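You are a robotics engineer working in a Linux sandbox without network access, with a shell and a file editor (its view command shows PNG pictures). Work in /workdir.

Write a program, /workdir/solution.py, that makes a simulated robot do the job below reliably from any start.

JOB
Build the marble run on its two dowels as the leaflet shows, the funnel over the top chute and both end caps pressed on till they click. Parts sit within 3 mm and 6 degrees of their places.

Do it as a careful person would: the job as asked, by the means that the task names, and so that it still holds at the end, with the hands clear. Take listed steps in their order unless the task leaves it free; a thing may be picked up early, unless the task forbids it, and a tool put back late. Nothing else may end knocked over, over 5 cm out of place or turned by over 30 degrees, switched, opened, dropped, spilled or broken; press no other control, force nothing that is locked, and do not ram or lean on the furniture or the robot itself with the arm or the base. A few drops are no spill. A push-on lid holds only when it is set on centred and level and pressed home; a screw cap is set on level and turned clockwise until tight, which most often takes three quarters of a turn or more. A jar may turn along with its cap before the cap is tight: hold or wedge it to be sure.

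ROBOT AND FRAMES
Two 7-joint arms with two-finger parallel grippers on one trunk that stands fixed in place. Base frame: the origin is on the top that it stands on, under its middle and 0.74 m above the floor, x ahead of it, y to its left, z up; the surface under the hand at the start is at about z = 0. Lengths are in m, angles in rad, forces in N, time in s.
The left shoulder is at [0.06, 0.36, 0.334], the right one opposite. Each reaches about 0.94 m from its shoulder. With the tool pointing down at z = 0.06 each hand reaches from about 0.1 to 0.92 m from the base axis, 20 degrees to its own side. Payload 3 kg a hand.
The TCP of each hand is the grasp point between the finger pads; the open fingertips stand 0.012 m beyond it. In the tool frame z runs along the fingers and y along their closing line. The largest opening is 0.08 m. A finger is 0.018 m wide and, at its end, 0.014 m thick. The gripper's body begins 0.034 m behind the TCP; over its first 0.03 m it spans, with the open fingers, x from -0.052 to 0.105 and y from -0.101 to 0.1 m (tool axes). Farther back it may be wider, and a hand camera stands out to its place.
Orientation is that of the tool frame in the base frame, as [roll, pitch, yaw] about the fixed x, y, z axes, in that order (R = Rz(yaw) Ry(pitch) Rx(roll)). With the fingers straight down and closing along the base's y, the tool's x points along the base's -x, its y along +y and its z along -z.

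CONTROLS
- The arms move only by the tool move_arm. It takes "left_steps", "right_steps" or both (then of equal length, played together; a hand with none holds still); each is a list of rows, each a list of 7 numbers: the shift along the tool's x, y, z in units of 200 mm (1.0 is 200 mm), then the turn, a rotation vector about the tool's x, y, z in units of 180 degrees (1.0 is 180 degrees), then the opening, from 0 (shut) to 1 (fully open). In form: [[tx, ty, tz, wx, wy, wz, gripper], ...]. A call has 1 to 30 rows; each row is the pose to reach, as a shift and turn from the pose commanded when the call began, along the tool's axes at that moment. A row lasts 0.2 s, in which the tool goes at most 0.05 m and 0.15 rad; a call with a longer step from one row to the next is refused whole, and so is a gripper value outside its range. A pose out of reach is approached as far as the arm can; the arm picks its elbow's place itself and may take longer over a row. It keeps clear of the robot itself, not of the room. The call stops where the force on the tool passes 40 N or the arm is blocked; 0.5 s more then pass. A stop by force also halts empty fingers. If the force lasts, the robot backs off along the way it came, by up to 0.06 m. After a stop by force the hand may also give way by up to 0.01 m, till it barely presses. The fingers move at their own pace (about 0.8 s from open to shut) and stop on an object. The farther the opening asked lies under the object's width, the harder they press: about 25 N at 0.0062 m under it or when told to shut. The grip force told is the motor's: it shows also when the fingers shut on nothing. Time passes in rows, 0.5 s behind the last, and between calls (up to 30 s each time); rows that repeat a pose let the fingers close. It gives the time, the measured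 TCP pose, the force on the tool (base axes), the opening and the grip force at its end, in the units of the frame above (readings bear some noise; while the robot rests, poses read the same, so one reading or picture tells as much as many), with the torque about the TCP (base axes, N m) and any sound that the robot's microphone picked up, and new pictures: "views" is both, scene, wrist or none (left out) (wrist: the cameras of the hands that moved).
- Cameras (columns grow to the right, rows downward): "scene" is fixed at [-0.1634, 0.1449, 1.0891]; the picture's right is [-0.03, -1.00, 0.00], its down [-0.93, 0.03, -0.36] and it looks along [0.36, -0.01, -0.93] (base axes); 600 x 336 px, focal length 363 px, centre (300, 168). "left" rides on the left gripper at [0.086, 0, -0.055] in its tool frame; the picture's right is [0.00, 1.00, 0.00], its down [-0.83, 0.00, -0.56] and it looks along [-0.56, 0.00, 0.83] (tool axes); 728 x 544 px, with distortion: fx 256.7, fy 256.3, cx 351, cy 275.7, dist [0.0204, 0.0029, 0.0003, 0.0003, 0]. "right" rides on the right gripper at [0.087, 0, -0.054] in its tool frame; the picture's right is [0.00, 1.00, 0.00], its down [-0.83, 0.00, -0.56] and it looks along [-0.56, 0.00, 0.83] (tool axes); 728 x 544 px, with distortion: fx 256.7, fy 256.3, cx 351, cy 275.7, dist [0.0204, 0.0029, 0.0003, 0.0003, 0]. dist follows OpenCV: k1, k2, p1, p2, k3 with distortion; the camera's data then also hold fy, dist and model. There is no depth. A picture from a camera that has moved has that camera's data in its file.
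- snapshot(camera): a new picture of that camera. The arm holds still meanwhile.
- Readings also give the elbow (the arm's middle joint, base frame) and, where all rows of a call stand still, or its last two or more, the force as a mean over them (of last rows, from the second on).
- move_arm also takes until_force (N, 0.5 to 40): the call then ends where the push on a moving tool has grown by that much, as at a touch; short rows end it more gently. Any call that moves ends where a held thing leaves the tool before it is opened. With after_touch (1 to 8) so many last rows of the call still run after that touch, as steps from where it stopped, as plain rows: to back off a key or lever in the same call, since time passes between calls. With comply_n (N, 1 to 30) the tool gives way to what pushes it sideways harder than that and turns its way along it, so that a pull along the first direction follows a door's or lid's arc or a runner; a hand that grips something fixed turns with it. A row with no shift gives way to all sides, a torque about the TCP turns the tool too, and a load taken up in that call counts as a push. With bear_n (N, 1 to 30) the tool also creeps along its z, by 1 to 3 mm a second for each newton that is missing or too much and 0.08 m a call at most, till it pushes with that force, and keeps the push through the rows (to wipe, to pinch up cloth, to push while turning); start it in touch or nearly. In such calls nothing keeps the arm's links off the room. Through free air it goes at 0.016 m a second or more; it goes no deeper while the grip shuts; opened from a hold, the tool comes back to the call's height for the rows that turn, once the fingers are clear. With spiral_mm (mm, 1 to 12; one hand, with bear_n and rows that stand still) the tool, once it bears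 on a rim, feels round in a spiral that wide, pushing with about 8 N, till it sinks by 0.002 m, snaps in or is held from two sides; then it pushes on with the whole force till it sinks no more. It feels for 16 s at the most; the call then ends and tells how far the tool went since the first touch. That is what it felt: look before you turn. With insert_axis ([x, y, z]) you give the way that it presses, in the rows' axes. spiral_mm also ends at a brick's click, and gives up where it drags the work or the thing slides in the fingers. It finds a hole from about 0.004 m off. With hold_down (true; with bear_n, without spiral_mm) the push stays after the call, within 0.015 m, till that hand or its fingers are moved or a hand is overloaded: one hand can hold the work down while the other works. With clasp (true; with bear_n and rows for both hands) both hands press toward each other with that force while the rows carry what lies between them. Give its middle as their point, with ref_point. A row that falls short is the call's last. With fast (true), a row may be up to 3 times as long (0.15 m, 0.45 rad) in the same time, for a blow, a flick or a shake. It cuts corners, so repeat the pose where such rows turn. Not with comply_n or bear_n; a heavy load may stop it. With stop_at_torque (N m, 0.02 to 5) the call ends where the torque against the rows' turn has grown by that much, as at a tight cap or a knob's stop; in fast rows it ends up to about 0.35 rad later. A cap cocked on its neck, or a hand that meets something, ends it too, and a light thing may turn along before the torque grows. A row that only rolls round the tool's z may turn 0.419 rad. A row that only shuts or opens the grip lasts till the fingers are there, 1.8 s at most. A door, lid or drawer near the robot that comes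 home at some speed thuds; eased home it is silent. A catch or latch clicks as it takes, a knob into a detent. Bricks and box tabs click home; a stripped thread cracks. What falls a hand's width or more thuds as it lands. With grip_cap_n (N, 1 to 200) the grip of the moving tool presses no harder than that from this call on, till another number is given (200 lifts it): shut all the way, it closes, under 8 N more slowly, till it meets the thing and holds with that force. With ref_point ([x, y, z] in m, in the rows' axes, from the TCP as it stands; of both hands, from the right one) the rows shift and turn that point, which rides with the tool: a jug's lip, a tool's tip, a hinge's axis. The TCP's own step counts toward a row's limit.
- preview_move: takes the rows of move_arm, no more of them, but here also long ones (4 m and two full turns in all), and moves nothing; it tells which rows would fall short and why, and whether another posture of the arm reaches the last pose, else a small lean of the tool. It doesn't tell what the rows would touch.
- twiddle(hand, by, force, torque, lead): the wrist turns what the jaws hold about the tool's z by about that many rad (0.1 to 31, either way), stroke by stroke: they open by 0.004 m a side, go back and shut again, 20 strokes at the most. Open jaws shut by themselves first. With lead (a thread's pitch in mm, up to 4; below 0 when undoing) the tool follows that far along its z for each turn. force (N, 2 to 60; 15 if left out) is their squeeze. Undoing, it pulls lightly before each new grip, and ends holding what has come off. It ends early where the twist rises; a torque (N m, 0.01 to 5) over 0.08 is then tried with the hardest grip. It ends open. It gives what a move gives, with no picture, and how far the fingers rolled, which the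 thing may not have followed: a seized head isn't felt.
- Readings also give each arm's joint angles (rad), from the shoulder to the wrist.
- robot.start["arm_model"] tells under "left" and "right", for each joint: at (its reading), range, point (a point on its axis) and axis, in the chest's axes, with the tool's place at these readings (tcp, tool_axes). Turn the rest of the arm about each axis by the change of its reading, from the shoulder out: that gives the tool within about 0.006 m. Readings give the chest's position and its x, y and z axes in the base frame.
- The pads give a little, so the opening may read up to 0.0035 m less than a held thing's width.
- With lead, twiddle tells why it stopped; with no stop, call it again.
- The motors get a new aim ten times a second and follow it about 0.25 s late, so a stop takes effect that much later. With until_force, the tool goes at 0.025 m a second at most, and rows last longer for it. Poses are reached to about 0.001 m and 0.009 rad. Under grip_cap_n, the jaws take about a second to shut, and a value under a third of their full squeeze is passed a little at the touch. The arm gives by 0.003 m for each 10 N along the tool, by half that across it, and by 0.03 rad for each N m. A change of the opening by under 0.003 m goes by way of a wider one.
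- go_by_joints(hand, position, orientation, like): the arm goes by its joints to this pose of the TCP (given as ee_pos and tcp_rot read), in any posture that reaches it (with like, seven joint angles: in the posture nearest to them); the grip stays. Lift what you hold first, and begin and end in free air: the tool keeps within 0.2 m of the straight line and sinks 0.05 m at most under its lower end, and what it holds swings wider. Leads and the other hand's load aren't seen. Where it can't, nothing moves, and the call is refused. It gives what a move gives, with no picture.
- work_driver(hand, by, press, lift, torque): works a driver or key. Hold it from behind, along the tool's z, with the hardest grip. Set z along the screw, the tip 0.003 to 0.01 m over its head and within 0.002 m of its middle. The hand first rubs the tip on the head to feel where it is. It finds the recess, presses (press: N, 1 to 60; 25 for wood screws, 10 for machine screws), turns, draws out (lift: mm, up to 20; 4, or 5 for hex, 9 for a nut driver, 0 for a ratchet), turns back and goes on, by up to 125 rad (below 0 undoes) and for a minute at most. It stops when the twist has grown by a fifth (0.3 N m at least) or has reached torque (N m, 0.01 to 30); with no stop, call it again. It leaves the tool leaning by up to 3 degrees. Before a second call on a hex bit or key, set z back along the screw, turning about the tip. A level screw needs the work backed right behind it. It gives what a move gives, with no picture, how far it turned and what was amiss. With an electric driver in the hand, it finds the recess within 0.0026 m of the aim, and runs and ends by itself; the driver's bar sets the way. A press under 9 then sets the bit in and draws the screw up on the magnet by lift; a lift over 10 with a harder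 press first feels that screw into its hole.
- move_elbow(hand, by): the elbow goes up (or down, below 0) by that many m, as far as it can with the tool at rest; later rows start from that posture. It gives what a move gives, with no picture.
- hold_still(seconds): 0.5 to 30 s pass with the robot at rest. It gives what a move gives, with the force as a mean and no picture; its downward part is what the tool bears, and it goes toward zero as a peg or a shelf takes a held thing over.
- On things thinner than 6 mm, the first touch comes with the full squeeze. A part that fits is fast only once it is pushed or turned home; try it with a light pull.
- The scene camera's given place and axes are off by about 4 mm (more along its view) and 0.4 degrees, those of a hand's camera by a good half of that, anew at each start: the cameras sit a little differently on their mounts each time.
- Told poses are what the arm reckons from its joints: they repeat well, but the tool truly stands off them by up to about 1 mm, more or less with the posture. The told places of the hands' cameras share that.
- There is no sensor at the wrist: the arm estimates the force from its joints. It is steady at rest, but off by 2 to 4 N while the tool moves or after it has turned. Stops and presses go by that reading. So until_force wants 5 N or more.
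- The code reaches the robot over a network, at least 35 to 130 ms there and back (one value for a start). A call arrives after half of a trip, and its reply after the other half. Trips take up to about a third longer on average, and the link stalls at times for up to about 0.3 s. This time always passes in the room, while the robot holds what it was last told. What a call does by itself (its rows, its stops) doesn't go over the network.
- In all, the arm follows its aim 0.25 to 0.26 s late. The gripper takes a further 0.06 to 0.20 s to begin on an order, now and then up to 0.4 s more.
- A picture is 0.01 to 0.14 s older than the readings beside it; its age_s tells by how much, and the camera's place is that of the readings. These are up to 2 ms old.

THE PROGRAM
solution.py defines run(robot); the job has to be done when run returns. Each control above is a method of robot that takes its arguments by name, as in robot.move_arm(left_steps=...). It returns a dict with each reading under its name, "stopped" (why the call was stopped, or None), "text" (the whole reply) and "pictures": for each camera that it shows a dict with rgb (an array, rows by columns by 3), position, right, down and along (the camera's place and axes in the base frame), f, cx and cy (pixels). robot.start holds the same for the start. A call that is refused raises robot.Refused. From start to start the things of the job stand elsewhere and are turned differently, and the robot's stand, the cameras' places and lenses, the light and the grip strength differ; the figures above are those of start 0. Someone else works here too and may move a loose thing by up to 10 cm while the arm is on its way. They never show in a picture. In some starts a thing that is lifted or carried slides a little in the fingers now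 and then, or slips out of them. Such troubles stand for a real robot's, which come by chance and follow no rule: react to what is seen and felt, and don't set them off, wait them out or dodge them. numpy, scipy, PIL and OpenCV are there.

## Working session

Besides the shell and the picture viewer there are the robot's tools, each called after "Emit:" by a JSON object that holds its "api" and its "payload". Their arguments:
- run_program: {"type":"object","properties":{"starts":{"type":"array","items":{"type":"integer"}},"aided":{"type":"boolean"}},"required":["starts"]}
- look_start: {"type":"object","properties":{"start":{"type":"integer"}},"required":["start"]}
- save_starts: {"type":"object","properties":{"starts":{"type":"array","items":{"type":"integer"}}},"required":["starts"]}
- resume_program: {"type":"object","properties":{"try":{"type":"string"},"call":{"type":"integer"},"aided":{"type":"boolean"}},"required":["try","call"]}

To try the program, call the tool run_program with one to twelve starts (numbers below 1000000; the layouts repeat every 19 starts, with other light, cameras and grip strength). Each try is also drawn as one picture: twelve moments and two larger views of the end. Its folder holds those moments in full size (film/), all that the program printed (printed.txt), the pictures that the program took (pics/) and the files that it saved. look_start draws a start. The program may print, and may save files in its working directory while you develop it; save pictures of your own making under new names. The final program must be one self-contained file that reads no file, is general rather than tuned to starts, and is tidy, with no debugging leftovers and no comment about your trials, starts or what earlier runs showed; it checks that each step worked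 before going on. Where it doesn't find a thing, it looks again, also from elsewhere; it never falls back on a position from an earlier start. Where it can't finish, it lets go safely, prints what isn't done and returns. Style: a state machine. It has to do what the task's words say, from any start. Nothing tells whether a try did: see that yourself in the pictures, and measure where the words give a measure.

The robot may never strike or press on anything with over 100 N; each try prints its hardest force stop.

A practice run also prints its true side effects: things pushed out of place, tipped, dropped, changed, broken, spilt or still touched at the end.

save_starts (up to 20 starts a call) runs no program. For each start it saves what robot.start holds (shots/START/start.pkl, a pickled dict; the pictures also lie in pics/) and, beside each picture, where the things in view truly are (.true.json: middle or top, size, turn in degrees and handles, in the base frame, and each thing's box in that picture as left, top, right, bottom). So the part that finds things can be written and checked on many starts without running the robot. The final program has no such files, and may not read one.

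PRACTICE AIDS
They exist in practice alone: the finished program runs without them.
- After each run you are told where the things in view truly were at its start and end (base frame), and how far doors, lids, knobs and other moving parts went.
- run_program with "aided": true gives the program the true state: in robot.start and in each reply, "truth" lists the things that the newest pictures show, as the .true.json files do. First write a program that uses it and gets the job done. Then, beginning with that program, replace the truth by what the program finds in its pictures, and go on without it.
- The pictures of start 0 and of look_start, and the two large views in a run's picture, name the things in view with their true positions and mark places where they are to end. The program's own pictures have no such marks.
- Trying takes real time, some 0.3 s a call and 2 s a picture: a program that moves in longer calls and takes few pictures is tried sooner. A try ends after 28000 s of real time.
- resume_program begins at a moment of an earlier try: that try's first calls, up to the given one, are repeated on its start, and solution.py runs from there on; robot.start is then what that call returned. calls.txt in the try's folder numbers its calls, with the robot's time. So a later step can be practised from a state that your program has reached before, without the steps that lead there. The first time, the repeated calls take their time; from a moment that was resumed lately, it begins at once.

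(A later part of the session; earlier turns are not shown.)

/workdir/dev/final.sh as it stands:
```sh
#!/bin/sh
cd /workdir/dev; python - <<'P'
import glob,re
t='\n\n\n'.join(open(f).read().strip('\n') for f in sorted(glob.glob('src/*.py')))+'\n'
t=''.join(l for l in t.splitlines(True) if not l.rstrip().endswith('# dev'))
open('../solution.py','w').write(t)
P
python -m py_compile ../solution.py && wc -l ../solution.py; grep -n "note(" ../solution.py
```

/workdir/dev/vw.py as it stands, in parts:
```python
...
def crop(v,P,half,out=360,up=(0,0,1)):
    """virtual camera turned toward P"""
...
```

```bash
cd /workdir/dev; cp -r src src_v8; ./final.sh; cd ..; wc -l solution.py; awk 'length>125' solution.py | cut -c1-60; python - <<'E'
import ast,re,collections
s=open('solution.py').read(); t=ast.parse(s)
names=collections.Counter(re.findall(r'[A-Za-z_]\w*',s))
for n in ast.walk(t):
    if isinstance(n,(ast.FunctionDef,ast.ClassDef)) and names[n.name]<2 and not n.name.startswith('__'): print('unused def',n.name)
    if isinstance(n,(ast.Import,ast.ImportFrom)):
        for a in n.names:
            if names[(a.asname or a.name)]<2: print('unused import',a.name)
    if isinstance(n,ast.FunctionDef):
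        st={x.id for x in ast.walk(n) if isinstance(x,ast.Name) and isinstance(x.ctx,ast.Store)}|{a.arg for a in n.args.args}
        ld={x.id for x in ast.walk(n) if isinstance(x,ast.Name) and isinstance(x.ctx,ast.Load)}
        if st-ld-{'_','self'}: print(n.name,st-ld-{'_','self'})
for n in t.body:
    if isinstance(n,ast.Assign):
        for x in ast.walk(n):
            if isinstance(x,ast.Name) and isinstance(x.ctx,ast.Store) and names[x.id]<2: print('unused',x.id)
print(re.findall(r'.*(?:note\(|# dev|open\(|truth).*',s))
E
```

```text
2022 ../solution.py
2022 solution.py
CAP = Shape("end cap", "red", [Solid([(0, 0), (13.9, 0), (13
            parts = [Part(shape, pose(spot, R) @ inverse(hin
        cork = norm(body + (eye - body) * body[:, 2:] / (bod
        for (x, yaw), pitch in itertools.product(((out, 180)
                yield Grasp(part.shape, inverse(part.pose) @
            for yaw in bearing + np.arange(0, 360, 180 if sh
            sights = apply(inverse(view.tool), view.camera[:
[]
```

Emit:
{"api": "run_program", "payload": {"starts": [113,114,115,116,117,118,119,120,121,122,123,125]}}

```text
start 113: the program ran to its end; ended at 1057 s after 393 calls; force stops 0; side effects: none; picture: runs/041_start113/film.png
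truly, at the start (base frame, m): catch cup middle [0.273, 0.184, 0.009], turned 80.0 degrees; short spacer middle [0.415, -0.269, 0.012], turned 122.0 degrees; medium spacer middle [0.551, -0.218, 0.024], turned -132.0 degrees; marble chute middle [0.283, 0.401, 0.015], turned 168.0 degrees; short spacer middle [0.324, -0.184, 0.016], turned 126.0 degrees; long spacer middle [0.232, -0.252, 0.036], turned 158.0 degrees; marble chute middle [0.375, 0.316, 0.034], turned -170.0 degrees; short spacer middle [0.482, 0.02, 0.012], turned -145.0 degrees; long spacer middle [0.394, -0.118, 0.036], turned 86.0 degrees; marble chute middle [0.192, 0.162, 0.013], turned 89.0 degrees; marble funnel middle [0.25, -0.172, 0.018], turned -77.0 degrees; red end cap middle [0.252, 0.094, 0.007], turned -124.0 degrees; red end cap middle [0.267, -0.007, 0.007], turned 165.0 degrees; marble run leaflet middle [0.629, 0.045, 0.133], turned -90.0 degrees; marble run base middle [0.365, 0.045, 0.123], turned -90.0 degrees; spacer rack middle [0.365, -0.185, 0.015], turned -90.0 degrees
truly, at the end (base frame, m): catch cup middle [0.365, -0.037, 0.023], turned -110.0 degrees; medium spacer middle [0.364, 0.155, 0.042], turned -83.0 degrees; marble chute middle [0.364, 0.045, 0.188], turned -90.0 degrees; short spacer middle [0.365, -0.066, 0.154], turned 143.0 degrees; long spacer middle [0.364, 0.154, 0.154], turned -158.0 degrees; marble chute middle [0.364, 0.044, 0.126], turned 90.0 degrees; long spacer middle [0.365, -0.065, 0.092], turned 93.0 degrees; marble chute middle [0.365, 0.045, 0.064], turned -90.0 degrees; marble funnel middle [0.364, 0.124, 0.222], turned -90.0 degrees; red end cap middle [0.364, 0.155, 0.245], turned -54.0 degrees; red end cap middle [0.365, -0.065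, 0.191], turned 96.0 degrees
Trouble: stopped in row 2 (right hand): the held thing left the tool; the commanded pose is now the measured one
The marble run is built.

start 114: the program ran to its end; ended at 1769 s after 607 calls; force stops 0; side effects: none; picture: runs/041_start114/film.png
truly, at the start (base frame, m): catch cup middle [0.094, -0.013, 0.009], turned 116.0 degrees; short spacer middle [0.266, -0.015, 0.012], turned -46.0 degrees; medium spacer middle [0.196, 0.07, 0.024], turned 163.0 degrees; marble chute middle [0.412, 0.471, 0.013], turned -12.0 degrees; short spacer middle [0.502, -0.029, 0.012], turned 148.0 degrees; long spacer middle [0.598, -0.151, 0.036], turned -106.0 degrees; marble chute middle [0.369, 0.335, 0.034], turned -173.0 degrees; short spacer middle [0.224, 0.147, 0.012], turned 57.0 degrees; long spacer middle [0.587, -0.21, 0.036], turned -59.0 degrees; marble chute middle [0.375, 0.287, 0.034], turned -173.0 degrees; marble funnel middle [0.246, -0.156, 0.018], turned -53.0 degrees; red end cap middle [0.477, 0.12, 0.007], turned 174.0 degrees; red end cap middle [0.467, 0.05, 0.007], turned 144.0 degrees; marble run leaflet middle [0.629, 0.095, 0.133], turned -90.0 degrees; chute rest middle [0.369, 0.335, 0.022], turned -83.0 degrees; marble run base middle [0.365, 0.095, 0.123], turned -90.0 degrees
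truly, at the end (base frame, m): catch cup middle [0.368, 0.011, 0.023], turned 46.0 degrees; medium spacer middle [0.376, 0.203, 0.042], turned 154.0 degrees; marble chute middle [0.371, 0.093, 0.064], turned -92.0 degrees; short spacer middle [0.376, 0.202, 0.092], turned 169.0 degrees; long spacer middle [0.376, 0.202, 0.154], turned -69.0 degrees; marble chute middle [0.372, 0.093, 0.126], turned 88.0 degrees; short spacer middle [0.367, -0.016, 0.03], turned 27.0 degrees; long spacer middle [0.367, -0.016, 0.092], turned -31.0 degrees; marble chute middle [0.372, 0.093, 0.188], turned -92.0 degrees; marble funnel middle [0.374, 0.172, 0.222], turned -93.0 degrees; red end cap middle [0.367, -0.017, 0.189], turned 167.0 degrees; red end cap middle [0.376, 0.203, 0.243], turned -123.0 degrees
Trouble: the fingers missed the cup
Trouble: the funnel is turned aside
Trouble: stopped in row 9 (left hand): the held thing left the tool; the commanded pose is now the measured one
Trouble: the end cap did not go on
Trouble: the end cap did not go on
Trouble: the end cap did not go on
Trouble: the end cap did not go on
Trouble: stopped in row 30 (right hand): the held thing left the tool; the commanded pose is now the measured one
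The marble run is built.

start 115: the program ran to its end; ended at 911 s after 343 calls; force stops 0; side effects: none; picture: runs/041_start115/film.png
truly, at the start (base frame, m): catch cup middle [0.253, 0.066, 0.009], turned 34.0 degrees; short spacer middle [0.47, -0.003, 0.012], turned -109.0 degrees; medium spacer middle [0.278, -0.101, 0.024], turned -56.0 degrees; marble chute middle [0.446, 0.381, 0.013], turned 3.0 degrees; short spacer middle [0.561, -0.216, 0.009], turned 41.0 degrees; long spacer middle [0.572, -0.194, 0.036], turned -51.0 degrees; marble chute middle [0.38, 0.272, 0.034], turned -180.0 degrees; short spacer middle [0.13, -0.098, 0.012], turned 94.0 degrees; long spacer middle [0.341, -0.269, 0.036], turned 90.0 degrees; marble chute middle [0.38, 0.224, 0.034], turned -180.0 degrees; marble funnel middle [0.222, -0.218, 0.016], turned -140.0 degrees; red end cap middle [0.461, 0.068, 0.007], turned 101.0 degrees; red end cap middle [0.239, 0.146, 0.007], turned 159.0 degrees; marble run leaflet middle [0.622, 0.095, 0.133], turned -90.0 degrees; chute rest middle [0.38, 0.272, 0.022], turned -90.0 degrees; marble run base middle [0.365, 0.045, 0.123], turned -90.0 degrees
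truly, at the end (base frame, m): catch cup middle [0.364, -0.038, 0.023], turned -89.0 degrees; medium spacer middle [0.363, 0.154, 0.042], turned -22.0 degrees; marble chute middle [0.363, 0.044, 0.126], turned 90.0 degrees; short spacer middle [0.364, -0.066, 0.154], turned 85.0 degrees; long spacer middle [0.363, 0.154, 0.154], turned -15.0 degrees; marble chute middle [0.363, 0.044, 0.064], turned -90.0 degrees; long spacer middle [0.363, -0.066, 0.092], turned 105.0 degrees; marble chute middle [0.363, 0.044, 0.188], turned -90.0 degrees; marble funnel middle [0.363, 0.123, 0.222], turned -90.0 degrees; red end cap middle [0.364, -0.066, 0.189], turned 11.0 degrees; red end cap middle [0.363, 0.154, 0.243], turned 119.0 degrees
The marble run is built.

start 116: the program ran to its end; ended at 924 s after 345 calls; force stops 0; side effects: none; picture: runs/041_start116/film.png
truly, at the start (base frame, m): catch cup middle [0.226, 0.089, 0.009], turned -26.0 degrees; short spacer middle [0.478, 0.063, 0.012], turned 104.0 degrees; medium spacer middle [0.435, -0.129, 0.024], turned 90.0 degrees; marble chute middle [0.306, 0.385, 0.017], turned -6.0 degrees; short spacer middle [0.474, 0.166, 0.012], turned -139.0 degrees; long spacer middle [0.287, -0.165, 0.04], turned 151.0 degrees; marble chute middle [0.358, 0.304, 0.034], turned -164.0 degrees; short spacer middle [0.486, 0.115, 0.012], turned -126.0 degrees; long spacer middle [0.484, -0.076, 0.036], turned 172.0 degrees; marble chute middle [0.371, 0.258, 0.034], turned -164.0 degrees; marble funnel middle [0.129, -0.065, 0.014], turned -141.0 degrees; red end cap middle [0.469, 0.016, 0.007], turned -172.0 degrees; red end cap middle [0.259, 0.023, 0.007], turned 60.0 degrees; marble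 run leaflet middle [0.623, 0.051, 0.133], turned -91.0 degrees; marble run base middle [0.365, 0.045, 0.123], turned -90.0 degrees; chute rest middle [0.358, 0.304, 0.022], turned -74.0 degrees
truly, at the end (base frame, m): catch cup middle [0.365, -0.036, 0.023], turned -168.0 degrees; marble chute middle [0.365, 0.045, 0.188], turned -90.0 degrees; short spacer middle [0.365, -0.065, 0.154], turned -165.0 degrees; long spacer middle [0.365, 0.155, 0.154], turned -174.0 degrees; marble chute middle [0.365, 0.045, 0.064], turned -90.0 degrees; long spacer middle [0.365, -0.065, 0.092], turned 169.0 degrees; marble chute middle [0.365, 0.045, 0.126], turned 90.0 degrees; marble funnel middle [0.365, 0.124, 0.222], turned -90.0 degrees; red end cap middle [0.365, -0.065, 0.189], turned 108.0 degrees; red end cap middle [0.365, 0.155, 0.243], turned 129.0 degrees
The marble run is built.

start 117: the program ran to its end; ended at 1143 s after 410 calls; force stops 0; side effects: none; picture: runs/041_start117/film.png
truly, at the start (base frame, m): catch cup middle [0.256, 0.334, 0.009], turned -60.0 degrees; short spacer middle [0.193, 0.288, 0.012], turned -27.0 degrees; medium spacer middle [0.461, 0.219, 0.024], turned -3.0 degrees; marble chute middle [0.182, 0.674, 0.016], turned -161.0 degrees; short spacer middle [0.201, 0.328, 0.012], turned 92.0 degrees; long spacer middle [0.468, 0.385, 0.036], turned 159.0 degrees; marble chute middle [0.251, 0.571, 0.034], turned -179.0 degrees; short spacer middle [0.387, 0.034, 0.012], turned -70.0 degrees; long spacer middle [0.599, 0.092, 0.036], turned 172.0 degrees; marble chute middle [0.252, 0.523, 0.034], turned -179.0 degrees; marble funnel middle [0.283, 0.096, 0.023], turned 69.0 degrees; red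 end cap middle [0.212, 0.405, 0.007], turned -146.0 degrees; red end cap middle [0.2, 0.241, 0.007], turned 86.0 degrees; long rail middle [0.365, -0.009, 0.027], turned 0.0 degrees; long rail middle [0.365, -0.043, 0.027], turned 0.0 degrees; spacer rack middle [0.365, 0.115, 0.015], turned -90.0 degrees
truly, at the end (base frame, m): catch cup middle [0.366, 0.263, 0.023], turned 3.0 degrees; marble chute middle [0.365, 0.345, 0.064], turned -90.0 degrees; long spacer middle [0.366, 0.235, 0.092], turned 137.0 degrees; marble chute middle [0.365, 0.345, 0.126], turned 90.0 degrees; long spacer middle [0.365, 0.455, 0.154], turned -74.0 degrees; marble chute middle [0.365, 0.346, 0.188], turned -90.0 degrees; marble funnel middle [0.365, 0.424, 0.222], turned -90.0 degrees; red end cap middle [0.365, 0.455, 0.245], turned -43.0 degrees; red end cap middle [0.365, 0.235, 0.191], turned 65.0 degrees
Trouble: the right arm can't get at the end cap that way
Trouble: the fingers missed the short spacer
The marble run is built.

start 118: the program ran to its end; ended at 919 s after 348 calls; force stops 0; side effects: none; picture: runs/041_start118/film.png
truly, at the start (base frame, m): catch cup middle [0.266, 0.018, 0.009], turned -37.0 degrees; short spacer middle [0.307, -0.22, 0.016], turned -79.0 degrees; medium spacer middle [0.196, -0.242, 0.024], turned -110.0 degrees; marble chute middle [0.361, 0.343, 0.034], turned -168.0 degrees; short spacer middle [0.143, -0.223, 0.012], turned 177.0 degrees; long spacer middle [0.488, -0.083, 0.036], turned -155.0 degrees; marble chute middle [0.371, 0.296, 0.034], turned -168.0 degrees; short spacer middle [0.47, -0.027, 0.012], turned -138.0 degrees; long spacer middle [0.287, -0.137, 0.04], turned -176.0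 degrees; marble chute middle [0.185, 0.194, 0.013], turned 85.0 degrees; marble funnel middle [0.2, -0.131, 0.014], turned -56.0 degrees; red end cap middle [0.25, 0.148, 0.007], turned 153.0 degrees; red end cap middle [0.152, -0.04, 0.007], turned -68.0 degrees; marble run leaflet middle [0.629, 0.045, 0.133], turned -90.0 degrees; marble run base middle [0.365, 0.045, 0.123], turned -90.0 degrees; chute rest middle [0.371, 0.296, 0.022], turned -78.0 degrees
truly, at the end (base frame, m): catch cup middle [0.365, -0.037, 0.023], turned -110.0 degrees; marble chute middle [0.365, 0.045, 0.064], turned -90.0 degrees; short spacer middle [0.365, -0.065, 0.154], turned -147.0 degrees; long spacer middle [0.366, 0.155, 0.154], turned -130.0 degrees; marble chute middle [0.365, 0.046, 0.188], turned -90.0 degrees; long spacer middle [0.364, -0.065, 0.092], turned -168.0 degrees; marble chute middle [0.365, 0.045, 0.126], turned 90.0 degrees; marble funnel middle [0.365, 0.124, 0.222], turned -91.0 degrees; red end cap middle [0.365, 0.155, 0.243], turned -147.0 degrees; red end cap middle [0.365, -0.065, 0.191], turned -98.0 degrees
The marble run is built.

start 119: the program ran to its end; ended at 1103 s after 399 calls; force stops 0; side effects: none; picture: runs/041_start119/film.png
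truly, at the start (base frame, m): catch cup middle [0.173, -0.153, 0.009], turned 109.0 degrees; short spacer middle [0.276, -0.143, 0.012], turned 91.0 degrees; medium spacer middle [0.271, -0.102, 0.024], turned 92.0 degrees; marble chute middle [0.397, 0.377, 0.013], turned -180.0 degrees; short spacer middle [0.567, -0.247, 0.012], turned 20.0 degrees; long spacer middle [0.445, -0.148, 0.036], turned 18.0 degrees; marble chute middle [0.365, 0.235, 0.034], turned -180.0 degrees; short spacer middle [0.478, -0.304, 0.012], turned 81.0 degrees; long spacer middle [0.488, -0.072, 0.036], turned -86.0 degrees; marble chute middle [0.365, 0.187, 0.034], turned -180.0 degrees; marble funnel middle [0.265, -0.223, 0.023], turned -96.0 degrees; red end cap middle [0.258, 0.032, 0.007], turned -73.0 degrees; red end cap middle [0.187, -0.025, 0.007], turned 167.0 degrees; marble run leaflet middle [0.621, 0.007, 0.133], turned -90.0 degrees; marble run base middle [0.365, -0.005, 0.123], turned -90.0 degrees; chute rest middle [0.365, 0.235, 0.022], turned -90.0 degrees
truly, at the end (base frame, m): catch cup middle [0.365, -0.087, 0.023], turned -131.0 degrees; medium spacer middle [0.364, 0.105, 0.042], turned 112.0 degrees; marble chute middle [0.365, -0.005, 0.126], turned 90.0 degrees; short spacer middle [0.365, -0.115, 0.154], turned 81.0 degrees; long spacer middle [0.365, 0.105, 0.154], turned 43.0 degrees; marble chute middle [0.365, -0.004, 0.064], turned -90.0 degrees; long spacer middle [0.365, -0.115, 0.092], turned -101.0 degrees; marble chute middle [0.365, -0.005, 0.188], turned -90.0 degrees; marble funnel middle [0.363, 0.074, 0.222], turned -93.0 degrees; red end cap middle [0.365, 0.105, 0.243], turned -4.0 degrees; red end cap middle [0.365, -0.115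, 0.189], turned -113.0 degrees
Trouble: stopped in row 18 (right hand): the held thing left the tool; the commanded pose is now the measured one
Trouble: the funnel is turned aside
The marble run is built.

start 120: the program ran to its end; ended at 957 s after 360 calls; force stops 0; side effects: none; picture: runs/041_start120/film.png
truly, at the start (base frame, m): catch cup middle [0.262, 0.01, 0.009], turned 92.0 degrees; short spacer middle [0.23, -0.217, 0.016], turned 129.0 degrees; medium spacer middle [0.396, -0.265, 0.024], turned -103.0 degrees; marble chute middle [0.276, 0.426, 0.015], turned -8.0 degrees; short spacer middle [0.483, -0.068, 0.012], turned 134.0 degrees; long spacer middle [0.31, -0.195, 0.04], turned 76.0 degrees; marble chute middle [0.31, 0.325, 0.034], turned -174.0 degrees; short spacer middle [0.472, 0.007, 0.012], turned -163.0 degrees; long spacer middle [0.296, -0.128, 0.04], turned 175.0 degrees; marble chute middle [0.315, 0.278, 0.034], turned -174.0 degrees; marble funnel middle [0.232, -0.101, 0.016], turned 97.0 degrees; red end cap middle [0.479, 0.092, 0.007], turned 82.0 degrees; red end cap middle [0.197, 0.04, 0.007], turned 122.0 degrees; marble run leaflet middle [0.619, 0.052, 0.133], turned -90.0 degrees; chute rest middle [0.31, 0.325, 0.022], turned -84.0 degrees; marble run base middle [0.365, 0.045, 0.123], turned -90.0 degrees
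truly, at the end (base frame, m): catch cup middle [0.364, -0.037, 0.023], turned 31.0 degrees; marble chute middle [0.364, 0.045, 0.188], turned -90.0 degrees; long spacer middle [0.365, 0.155, 0.154], turned 106.0 degrees; marble chute middle [0.365, 0.045, 0.064], turned -91.0 degrees; long spacer middle [0.363, -0.065, 0.092], turned -175.0 degrees; marble chute middle [0.365, 0.045, 0.126], turned 90.0 degrees; marble funnel middle [0.366, 0.124, 0.222], turned -88.0 degrees; red end cap middle [0.365, 0.155, 0.243], turned 101.0 degrees; red end cap middle [0.364, -0.065, 0.189], turned 143.0 degrees
The marble run is built.

start 121: the program ran to its end; ended at 1325 s after 455 calls; force stops 0; side effects: none; picture: runs/041_start121/film.png
truly, at the start (base frame, m): catch cup middle [0.469, 0.118, 0.009], turned 6.0 degrees; medium spacer middle [0.158, 0.061, 0.024], turned 130.0 degrees; marble chute middle [0.322, 0.351, 0.034], turned -174.0 degrees; short spacer middle [0.467, -0.063, 0.012], turned 69.0 degrees; long spacer middle [0.135, -0.196, 0.009], turned -85.0 degrees; marble chute middle [0.326, 0.304, 0.034], turned -174.0 degrees; short spacer middle [0.522, -0.254, 0.012], turned 105.0 degrees; long spacer middle [0.47, 0.006, 0.036], turned -11.0 degrees; marble chute middle [0.331, 0.256, 0.034], turned -174.0 degrees; marble funnel middle [0.248, -0.163, 0.023], turned -54.0 degrees; red end cap middle [0.234, 0.121, 0.007], turned 172.0 degrees; red end cap middle [0.257, 0.017, 0.007], turned -177.0 degrees; marble run leaflet middle [0.629, 0.045, 0.133], turned -90.0 degrees; marble run base middle [0.365, 0.045, 0.123], turned -90.0 degrees; chute rest middle [0.326, 0.304, 0.022], turned -84.0 degrees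; spacer rack middle [0.324, -0.177, 0.015], turned -85.0 degrees
truly, at the end (base frame, m): catch cup middle [0.363, -0.036, 0.023], turned 123.0 degrees; short spacer middle [0.363, -0.065, 0.154], turned 76.0 degrees; medium spacer middle [0.365, 0.155, 0.042], turned 118.0 degrees; marble chute middle [0.364, 0.045, 0.126], turned 90.0 degrees; short spacer middle [0.364, 0.155, 0.092], turned 105.0 degrees; long spacer middle [0.365, 0.155, 0.154], turned 140.0 degrees; marble chute middle [0.364, 0.045, 0.064], turned -90.0 degrees; short spacer middle [0.363, -0.065, 0.03], turned 135.0 degrees; long spacer middle [0.364, -0.065, 0.092], turned -33.0 degrees; marble chute middle [0.364, 0.046, 0.188], turned -90.0 degrees; marble funnel middle [0.364, 0.124, 0.222], turned -91.0 degrees; red end cap middle [0.364, -0.064, 0.191], turned 147.0 degrees; red end cap middle [0.365, 0.155, 0.243], turned -107.0 degrees
Trouble: stopped in row 30 (left hand): the held thing left the tool; the commanded pose is now the measured one
Trouble: stopped in row 5 (left hand): the held thing left the tool; the commanded pose is now the measured one
Trouble: the long spacer has to come in another way
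Trouble: the fingers missed the end cap
The marble run is built.

start 122: the program ran to its end; ended at 1097 s after 387 calls; force stops 0; side effects: none; picture: runs/041_start122/film.png
truly, at the start (base frame, m): catch cup middle [0.177, 0.131, 0.009], turned -32.0 degrees; short spacer middle [0.485, -0.088, 0.012], turned 13.0 degrees; medium spacer middle [0.148, -0.212, 0.024], turned -123.0 degrees; marble chute middle [0.338, 0.4, 0.013], turned 8.0 degrees; short spacer middle [0.205, -0.052, 0.012], turned -103.0 degrees; long spacer middle [0.49, -0.016, 0.036], turned 157.0 degrees; marble chute middle [0.346, 0.27, 0.034], turned 179.0 degrees; short spacer middle [0.246, 0.104, 0.012], turned -100.0 degrees; long spacer middle [0.534, -0.242, 0.036], turned -4.0 degrees; marble chute middle [0.345, 0.222, 0.034], turned 179.0 degrees; marble funnel middle [0.136, -0.072, 0.014], turned -74.0 degrees; red end cap middle [0.463, 0.127, 0.007], turned -6.0 degrees; red end cap middle [0.16, 0.076, 0.007], turned 177.0 degrees; marble run leaflet middle [0.629, 0.045, 0.133], turned -90.0 degrees; marble run base middle [0.365, 0.045, 0.123], turned -90.0 degrees; chute rest middle [0.346, 0.27, 0.022], turned -91.0 degrees
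truly, at the end (base frame, m): catch cup middle [0.365, -0.036, 0.023], turned 92.0 degrees; medium spacer middle [0.364, 0.155, 0.042], turned -99.0 degrees; marble chute middle [0.364, 0.046, 0.126], turned 90.0 degrees; short spacer middle [0.364, -0.065, 0.154], turned -87.0 degrees; long spacer middle [0.365, -0.065, 0.092], turned 142.0 degrees; marble chute middle [0.364, 0.045, 0.064], turned -90.0 degrees; long spacer middle [0.364, 0.155, 0.154], turned 42.0 degrees; marble chute middle [0.365, 0.045, 0.188], turned -90.0 degrees; marble funnel middle [0.364, 0.124, 0.222], turned -89.0 degrees; red end cap middle [0.365, -0.065, 0.189], turned -85.0 degrees; red end cap middle [0.364, 0.155, 0.243], turned 123.0 degrees
Trouble: the right arm can't get at the funnel that way
The marble run is built.

start 123: the program ran to its end; ended at 904 s after 354 calls; force stops 0; side effects: none; picture: runs/041_start123/film.png
truly, at the start (base frame, m): catch cup middle [0.174, 0.212, 0.009], turned 110.0 degrees; short spacer middle [0.227, -0.012, 0.012], turned 146.0 degrees; medium spacer middle [0.236, -0.215, 0.024], turned 132.0 degrees; marble chute middle [0.306, 0.433, 0.013], turned 173.0 degrees; short spacer middle [0.44, 0.01, 0.012], turned 119.0 degrees; long spacer middle [0.431, 0.073, 0.036], turned 166.0 degrees; marble chute middle [0.3, 0.324, 0.034], turned 177.0 degrees; short spacer middle [0.108, -0.084, 0.012], turned 168.0 degrees; long spacer middle [0.334, -0.213, 0.036], turned 28.0 degrees; marble chute middle [0.297, 0.276, 0.034], turned 177.0 degrees; marble funnel middle [0.228, -0.131, 0.023], turned -168.0 degrees; red end cap middle [0.171, 0.059, 0.007], turned 137.0 degrees; red end cap middle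 [0.158, 0.131, 0.007], turned -22.0 degrees; marble run leaflet middle [0.579, 0.095, 0.133], turned -90.0 degrees; chute rest middle [0.3, 0.324, 0.022], turned -93.0 degrees; marble run base middle [0.315, 0.095, 0.123], turned -90.0 degrees
truly, at the end (base frame, m): catch cup middle [0.314, 0.013, 0.023], turned -43.0 degrees; marble chute middle [0.315, 0.095, 0.188], turned -90.0 degrees; long spacer middle [0.315, -0.015, 0.092], turned 172.0 degrees; marble chute middle [0.314, 0.095, 0.064], turned -90.0 degrees; short spacer middle [0.315, -0.015, 0.154], turned -171.0 degrees; long spacer middle [0.315, 0.205, 0.154], turned 66.0 degrees; marble chute middle [0.315, 0.096, 0.126], turned 90.0 degrees; marble funnel middle [0.314, 0.174, 0.222], turned -91.0 degrees; red end cap middle [0.315, 0.205, 0.243], turned 98.0 degrees; red end cap middle [0.315, -0.015, 0.189], turned 18.0 degrees
The marble run is built.

start 125: the program ran to its end; ended at 1118 s after 389 calls; force stops 0; side effects: none; picture: runs/041_start125/film.png
truly, at the start (base frame, m): catch cup middle [0.479, 0.39, 0.009], turned -32.0 degrees; short spacer middle [0.254, 0.295, 0.012], turned 32.0 degrees; medium spacer middle [0.473, 0.149, 0.024], turned -165.0 degrees; marble chute middle [0.286, 0.662, 0.034], turned 164.0 degrees; short spacer middle [0.245, 0.409, 0.012], turned -138.0 degrees; long spacer middle [0.22, 0.19, 0.036], turned -48.0 degrees; marble chute middle [0.273, 0.616, 0.034], turned 164.0 degrees; short spacer middle [0.461, 0.271, 0.012], turned 110.0 degrees; long spacer middle [0.195, 0.291, 0.036], turned -90.0 degrees; marble chute middle [0.244, 0.578, 0.034], turned 165.0 degrees; marble funnel middle [0.183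, 0.064, 0.023], turned 28.0 degrees; red end cap middle [0.478, 0.451, 0.007], turned -48.0 degrees; red end cap middle [0.48, 0.195, 0.007], turned 98.0 degrees; marble run base middle [0.365, 0.345, 0.123], turned -90.0 degrees; marble run leaflet middle [0.629, 0.345, 0.133], turned -90.0 degrees; long rail middle [0.365, -0.009, 0.027], turned 0.0 degrees
truly, at the end (base frame, m): catch cup middle [0.365, 0.263, 0.023], turned -9.0 degrees; medium spacer middle [0.365, 0.455, 0.042], turned -116.0 degrees; marble chute middle [0.365, 0.345, 0.064], turned -90.0 degrees; long spacer middle [0.365, 0.235, 0.092], turned -59.0 degrees; marble chute middle [0.365, 0.345, 0.126], turned 90.0 degrees; short spacer middle [0.366, 0.455, 0.092], turned 141.0 degrees; long spacer middle [0.366, 0.455, 0.154], turned -152.0 degrees; marble chute middle [0.365, 0.346, 0.188], turned -90.0 degrees; marble funnel middle [0.366, 0.424, 0.222], turned -90.0 degrees; red end cap middle [0.365, 0.455, 0.243], turned 22.0 degrees; red end cap middle [0.365, 0.235, 0.189], turned 177.0 degrees
Trouble: the right arm can't get at the short spacer that way
The marble run is built.
```

```bash
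cd /workdir; ls -la solution.py; wc -l solution.py; ls runs | tail -16; ls runs/041_start114; diff -rq dev/src dev/src_v8 && echo same
```

```text
-rw-r--r-- 1 agent agent 102235 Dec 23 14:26 solution.py
2022 solution.py
037_start93
038_start100
039_start100
040_start100
041_start113
041_start114
041_start115
041_start116
041_start117
041_start118
041_start119
041_start120
041_start121
041_start122
041_start123
041_start125
calls.txt
film
film.png
pics
printed.txt
solution.py
same
```

```bash
cd /workdir; cat runs/041_start114/printed.txt | cut -c1-200 | head -80; grep -n "open(\|np.load\|pickle\|imread\|imwrite\|truth" solution.py | head
```

```text
Trouble: the fingers missed the cup
Trouble: the funnel is turned aside
Trouble: stopped in row 9 (left hand): the held thing left the tool; the commanded pose is now the measured one
Trouble: the end cap did not go on
Trouble: the end cap did not go on
Trouble: the end cap did not go on
Trouble: the end cap did not go on
Trouble: stopped in row 30 (right hand): the held thing left the tool; the commanded pose is now the measured one
The marble run is built.
```

View /workdir/runs/041_start114/film.png

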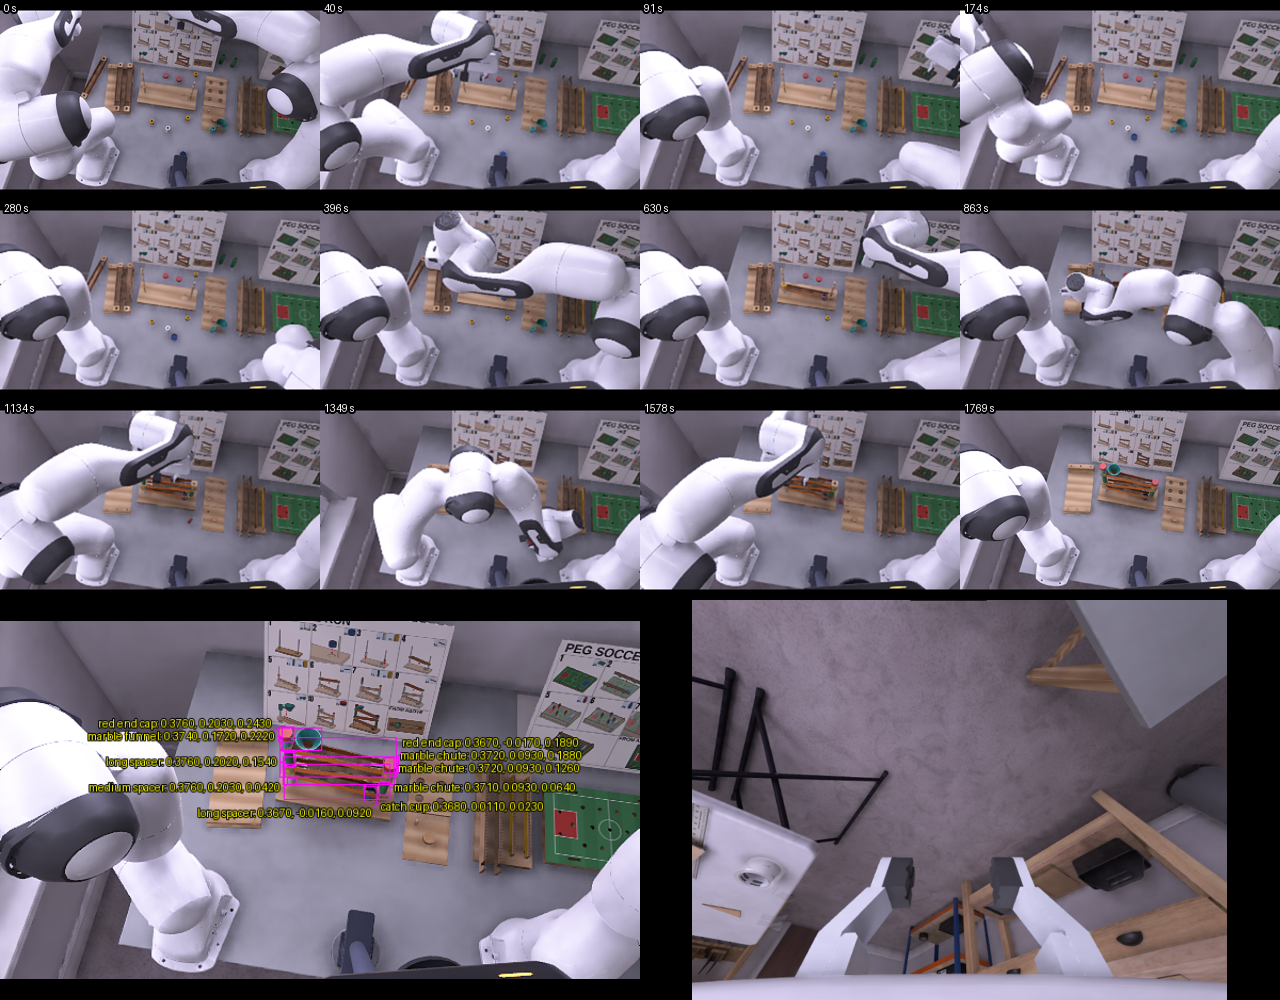

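```bash
cd /workdir; for d in runs/041_*; do cmp $d/solution.py solution.py && echo "$d same: $(tail -1 $d/printed.txt)"; done; ls runs/041_start114/film; python3 -c "
from PIL import Image
import glob
print(Image.open('runs/041_start114/film.png').size)
for f in sorted(glob.glob('runs/041_start114/film/*')): print(f, Image.open(f).size if f.endswith(('png','jpg')) else '')"
```

```text
runs/041_start113 same: The marble run is built.
runs/041_start114 same: The marble run is built.
runs/041_start115 same: The marble run is built.
runs/041_start116 same: The marble run is built.
runs/041_start117 same: The marble run is built.
runs/041_start118 same: The marble run is built.
runs/041_start119 same: The marble run is built.
runs/041_start120 same: The marble run is built.
runs/041_start121 same: The marble run is built.
runs/041_start122 same: The marble run is built.
runs/041_start123 same: The marble run is built.
runs/041_start125 same: The marble run is built.
00_0s.png
01_40s.png
02_91s.png
03_174s.png
04_280s.png
05_396s.png
06_630s.png
07_863s.png
08_1134s.png
09_1349s.png
10_1578s.png
11_1769s.png
(1280, 1000)
runs/041_start114/film/00_0s.png (640, 400)
runs/041_start114/film/01_40s.png (640, 400)
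runs/041_start114/film/02_91s.png (640, 400)
runs/041_start114/film/03_174s.png (640, 400)
runs/041_start114/film/04_280s.png (640, 400)
runs/041_start114/film/05_396s.png (640, 400)
runs/041_start114/film/06_630s.png (640, 400)
runs/041_start114/film/07_863s.png (640, 400)
runs/041_start114/film/08_1134s.png (640, 400)
runs/041_start114/film/09_1349s.png (640, 400)
runs/041_start114/film/10_1578s.png (640, 400)
runs/041_start114/film/11_1769s.png (640, 400)
```

```bash
cd /workdir; python3 -c "
from PIL import Image, ImageDraw
import glob
ds=sorted(glob.glob('runs/041_*'))
M=Image.new('RGB',(4*480,3*340))
for i,d in enumerate(ds):
    f=sorted(glob.glob(d+'/film/*.png'))[-1]
    im=Image.open(f).convert('RGB').crop((130,40,510,310)).resize((480,340),Image.LANCZOS)
    ImageDraw.Draw(im).text((5,5),d[-3:]+' '+f.split('_')[-1],fill=(255,255,0))
    M.paste(im,((i%4)*480,(i//4)*340))
M.save('dev/ends41.png')
"; cat runs/041_*/printed.txt | cut -c1-120 | sed 's/row [0-9]*/row N/' | sort | uniq -c | sort -rn
```

```text
     12 The marble run is built.
      4 Trouble: the end cap did not go on
      3 Trouble: stopped in row N (right hand): the held thing left the tool; the commanded pose is now the measured one
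      3 Trouble: stopped in row N (left hand): the held thing left the tool; the commanded pose is now the measured one
      2 Trouble: the funnel is turned aside
      1 Trouble: the right arm can't get at the short spacer that way
      1 Trouble: the right arm can't get at the funnel that way
      1 Trouble: the right arm can't get at the end cap that way
      1 Trouble: the long spacer has to come in another way
      1 Trouble: the fingers missed the short spacer
      1 Trouble: the fingers missed the end cap
      1 Trouble: the fingers missed the cup
```

View /workdir/dev/ends41.png

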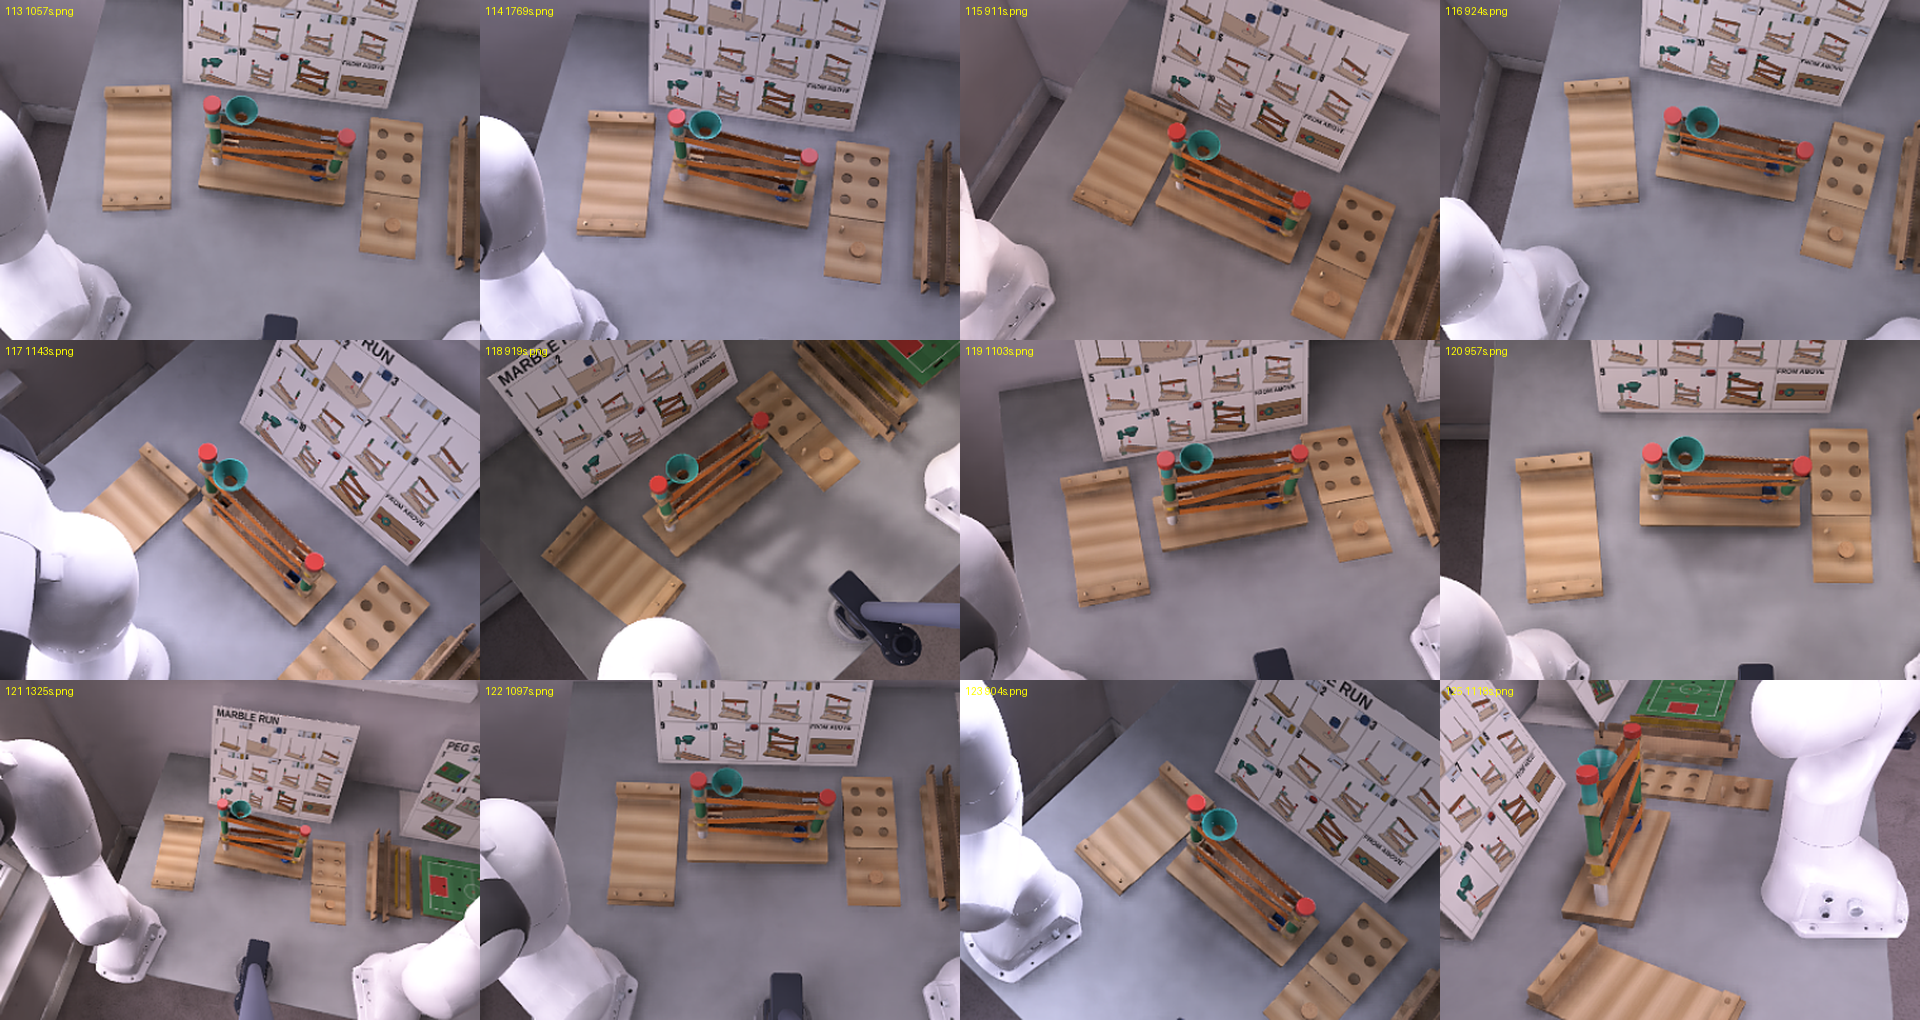

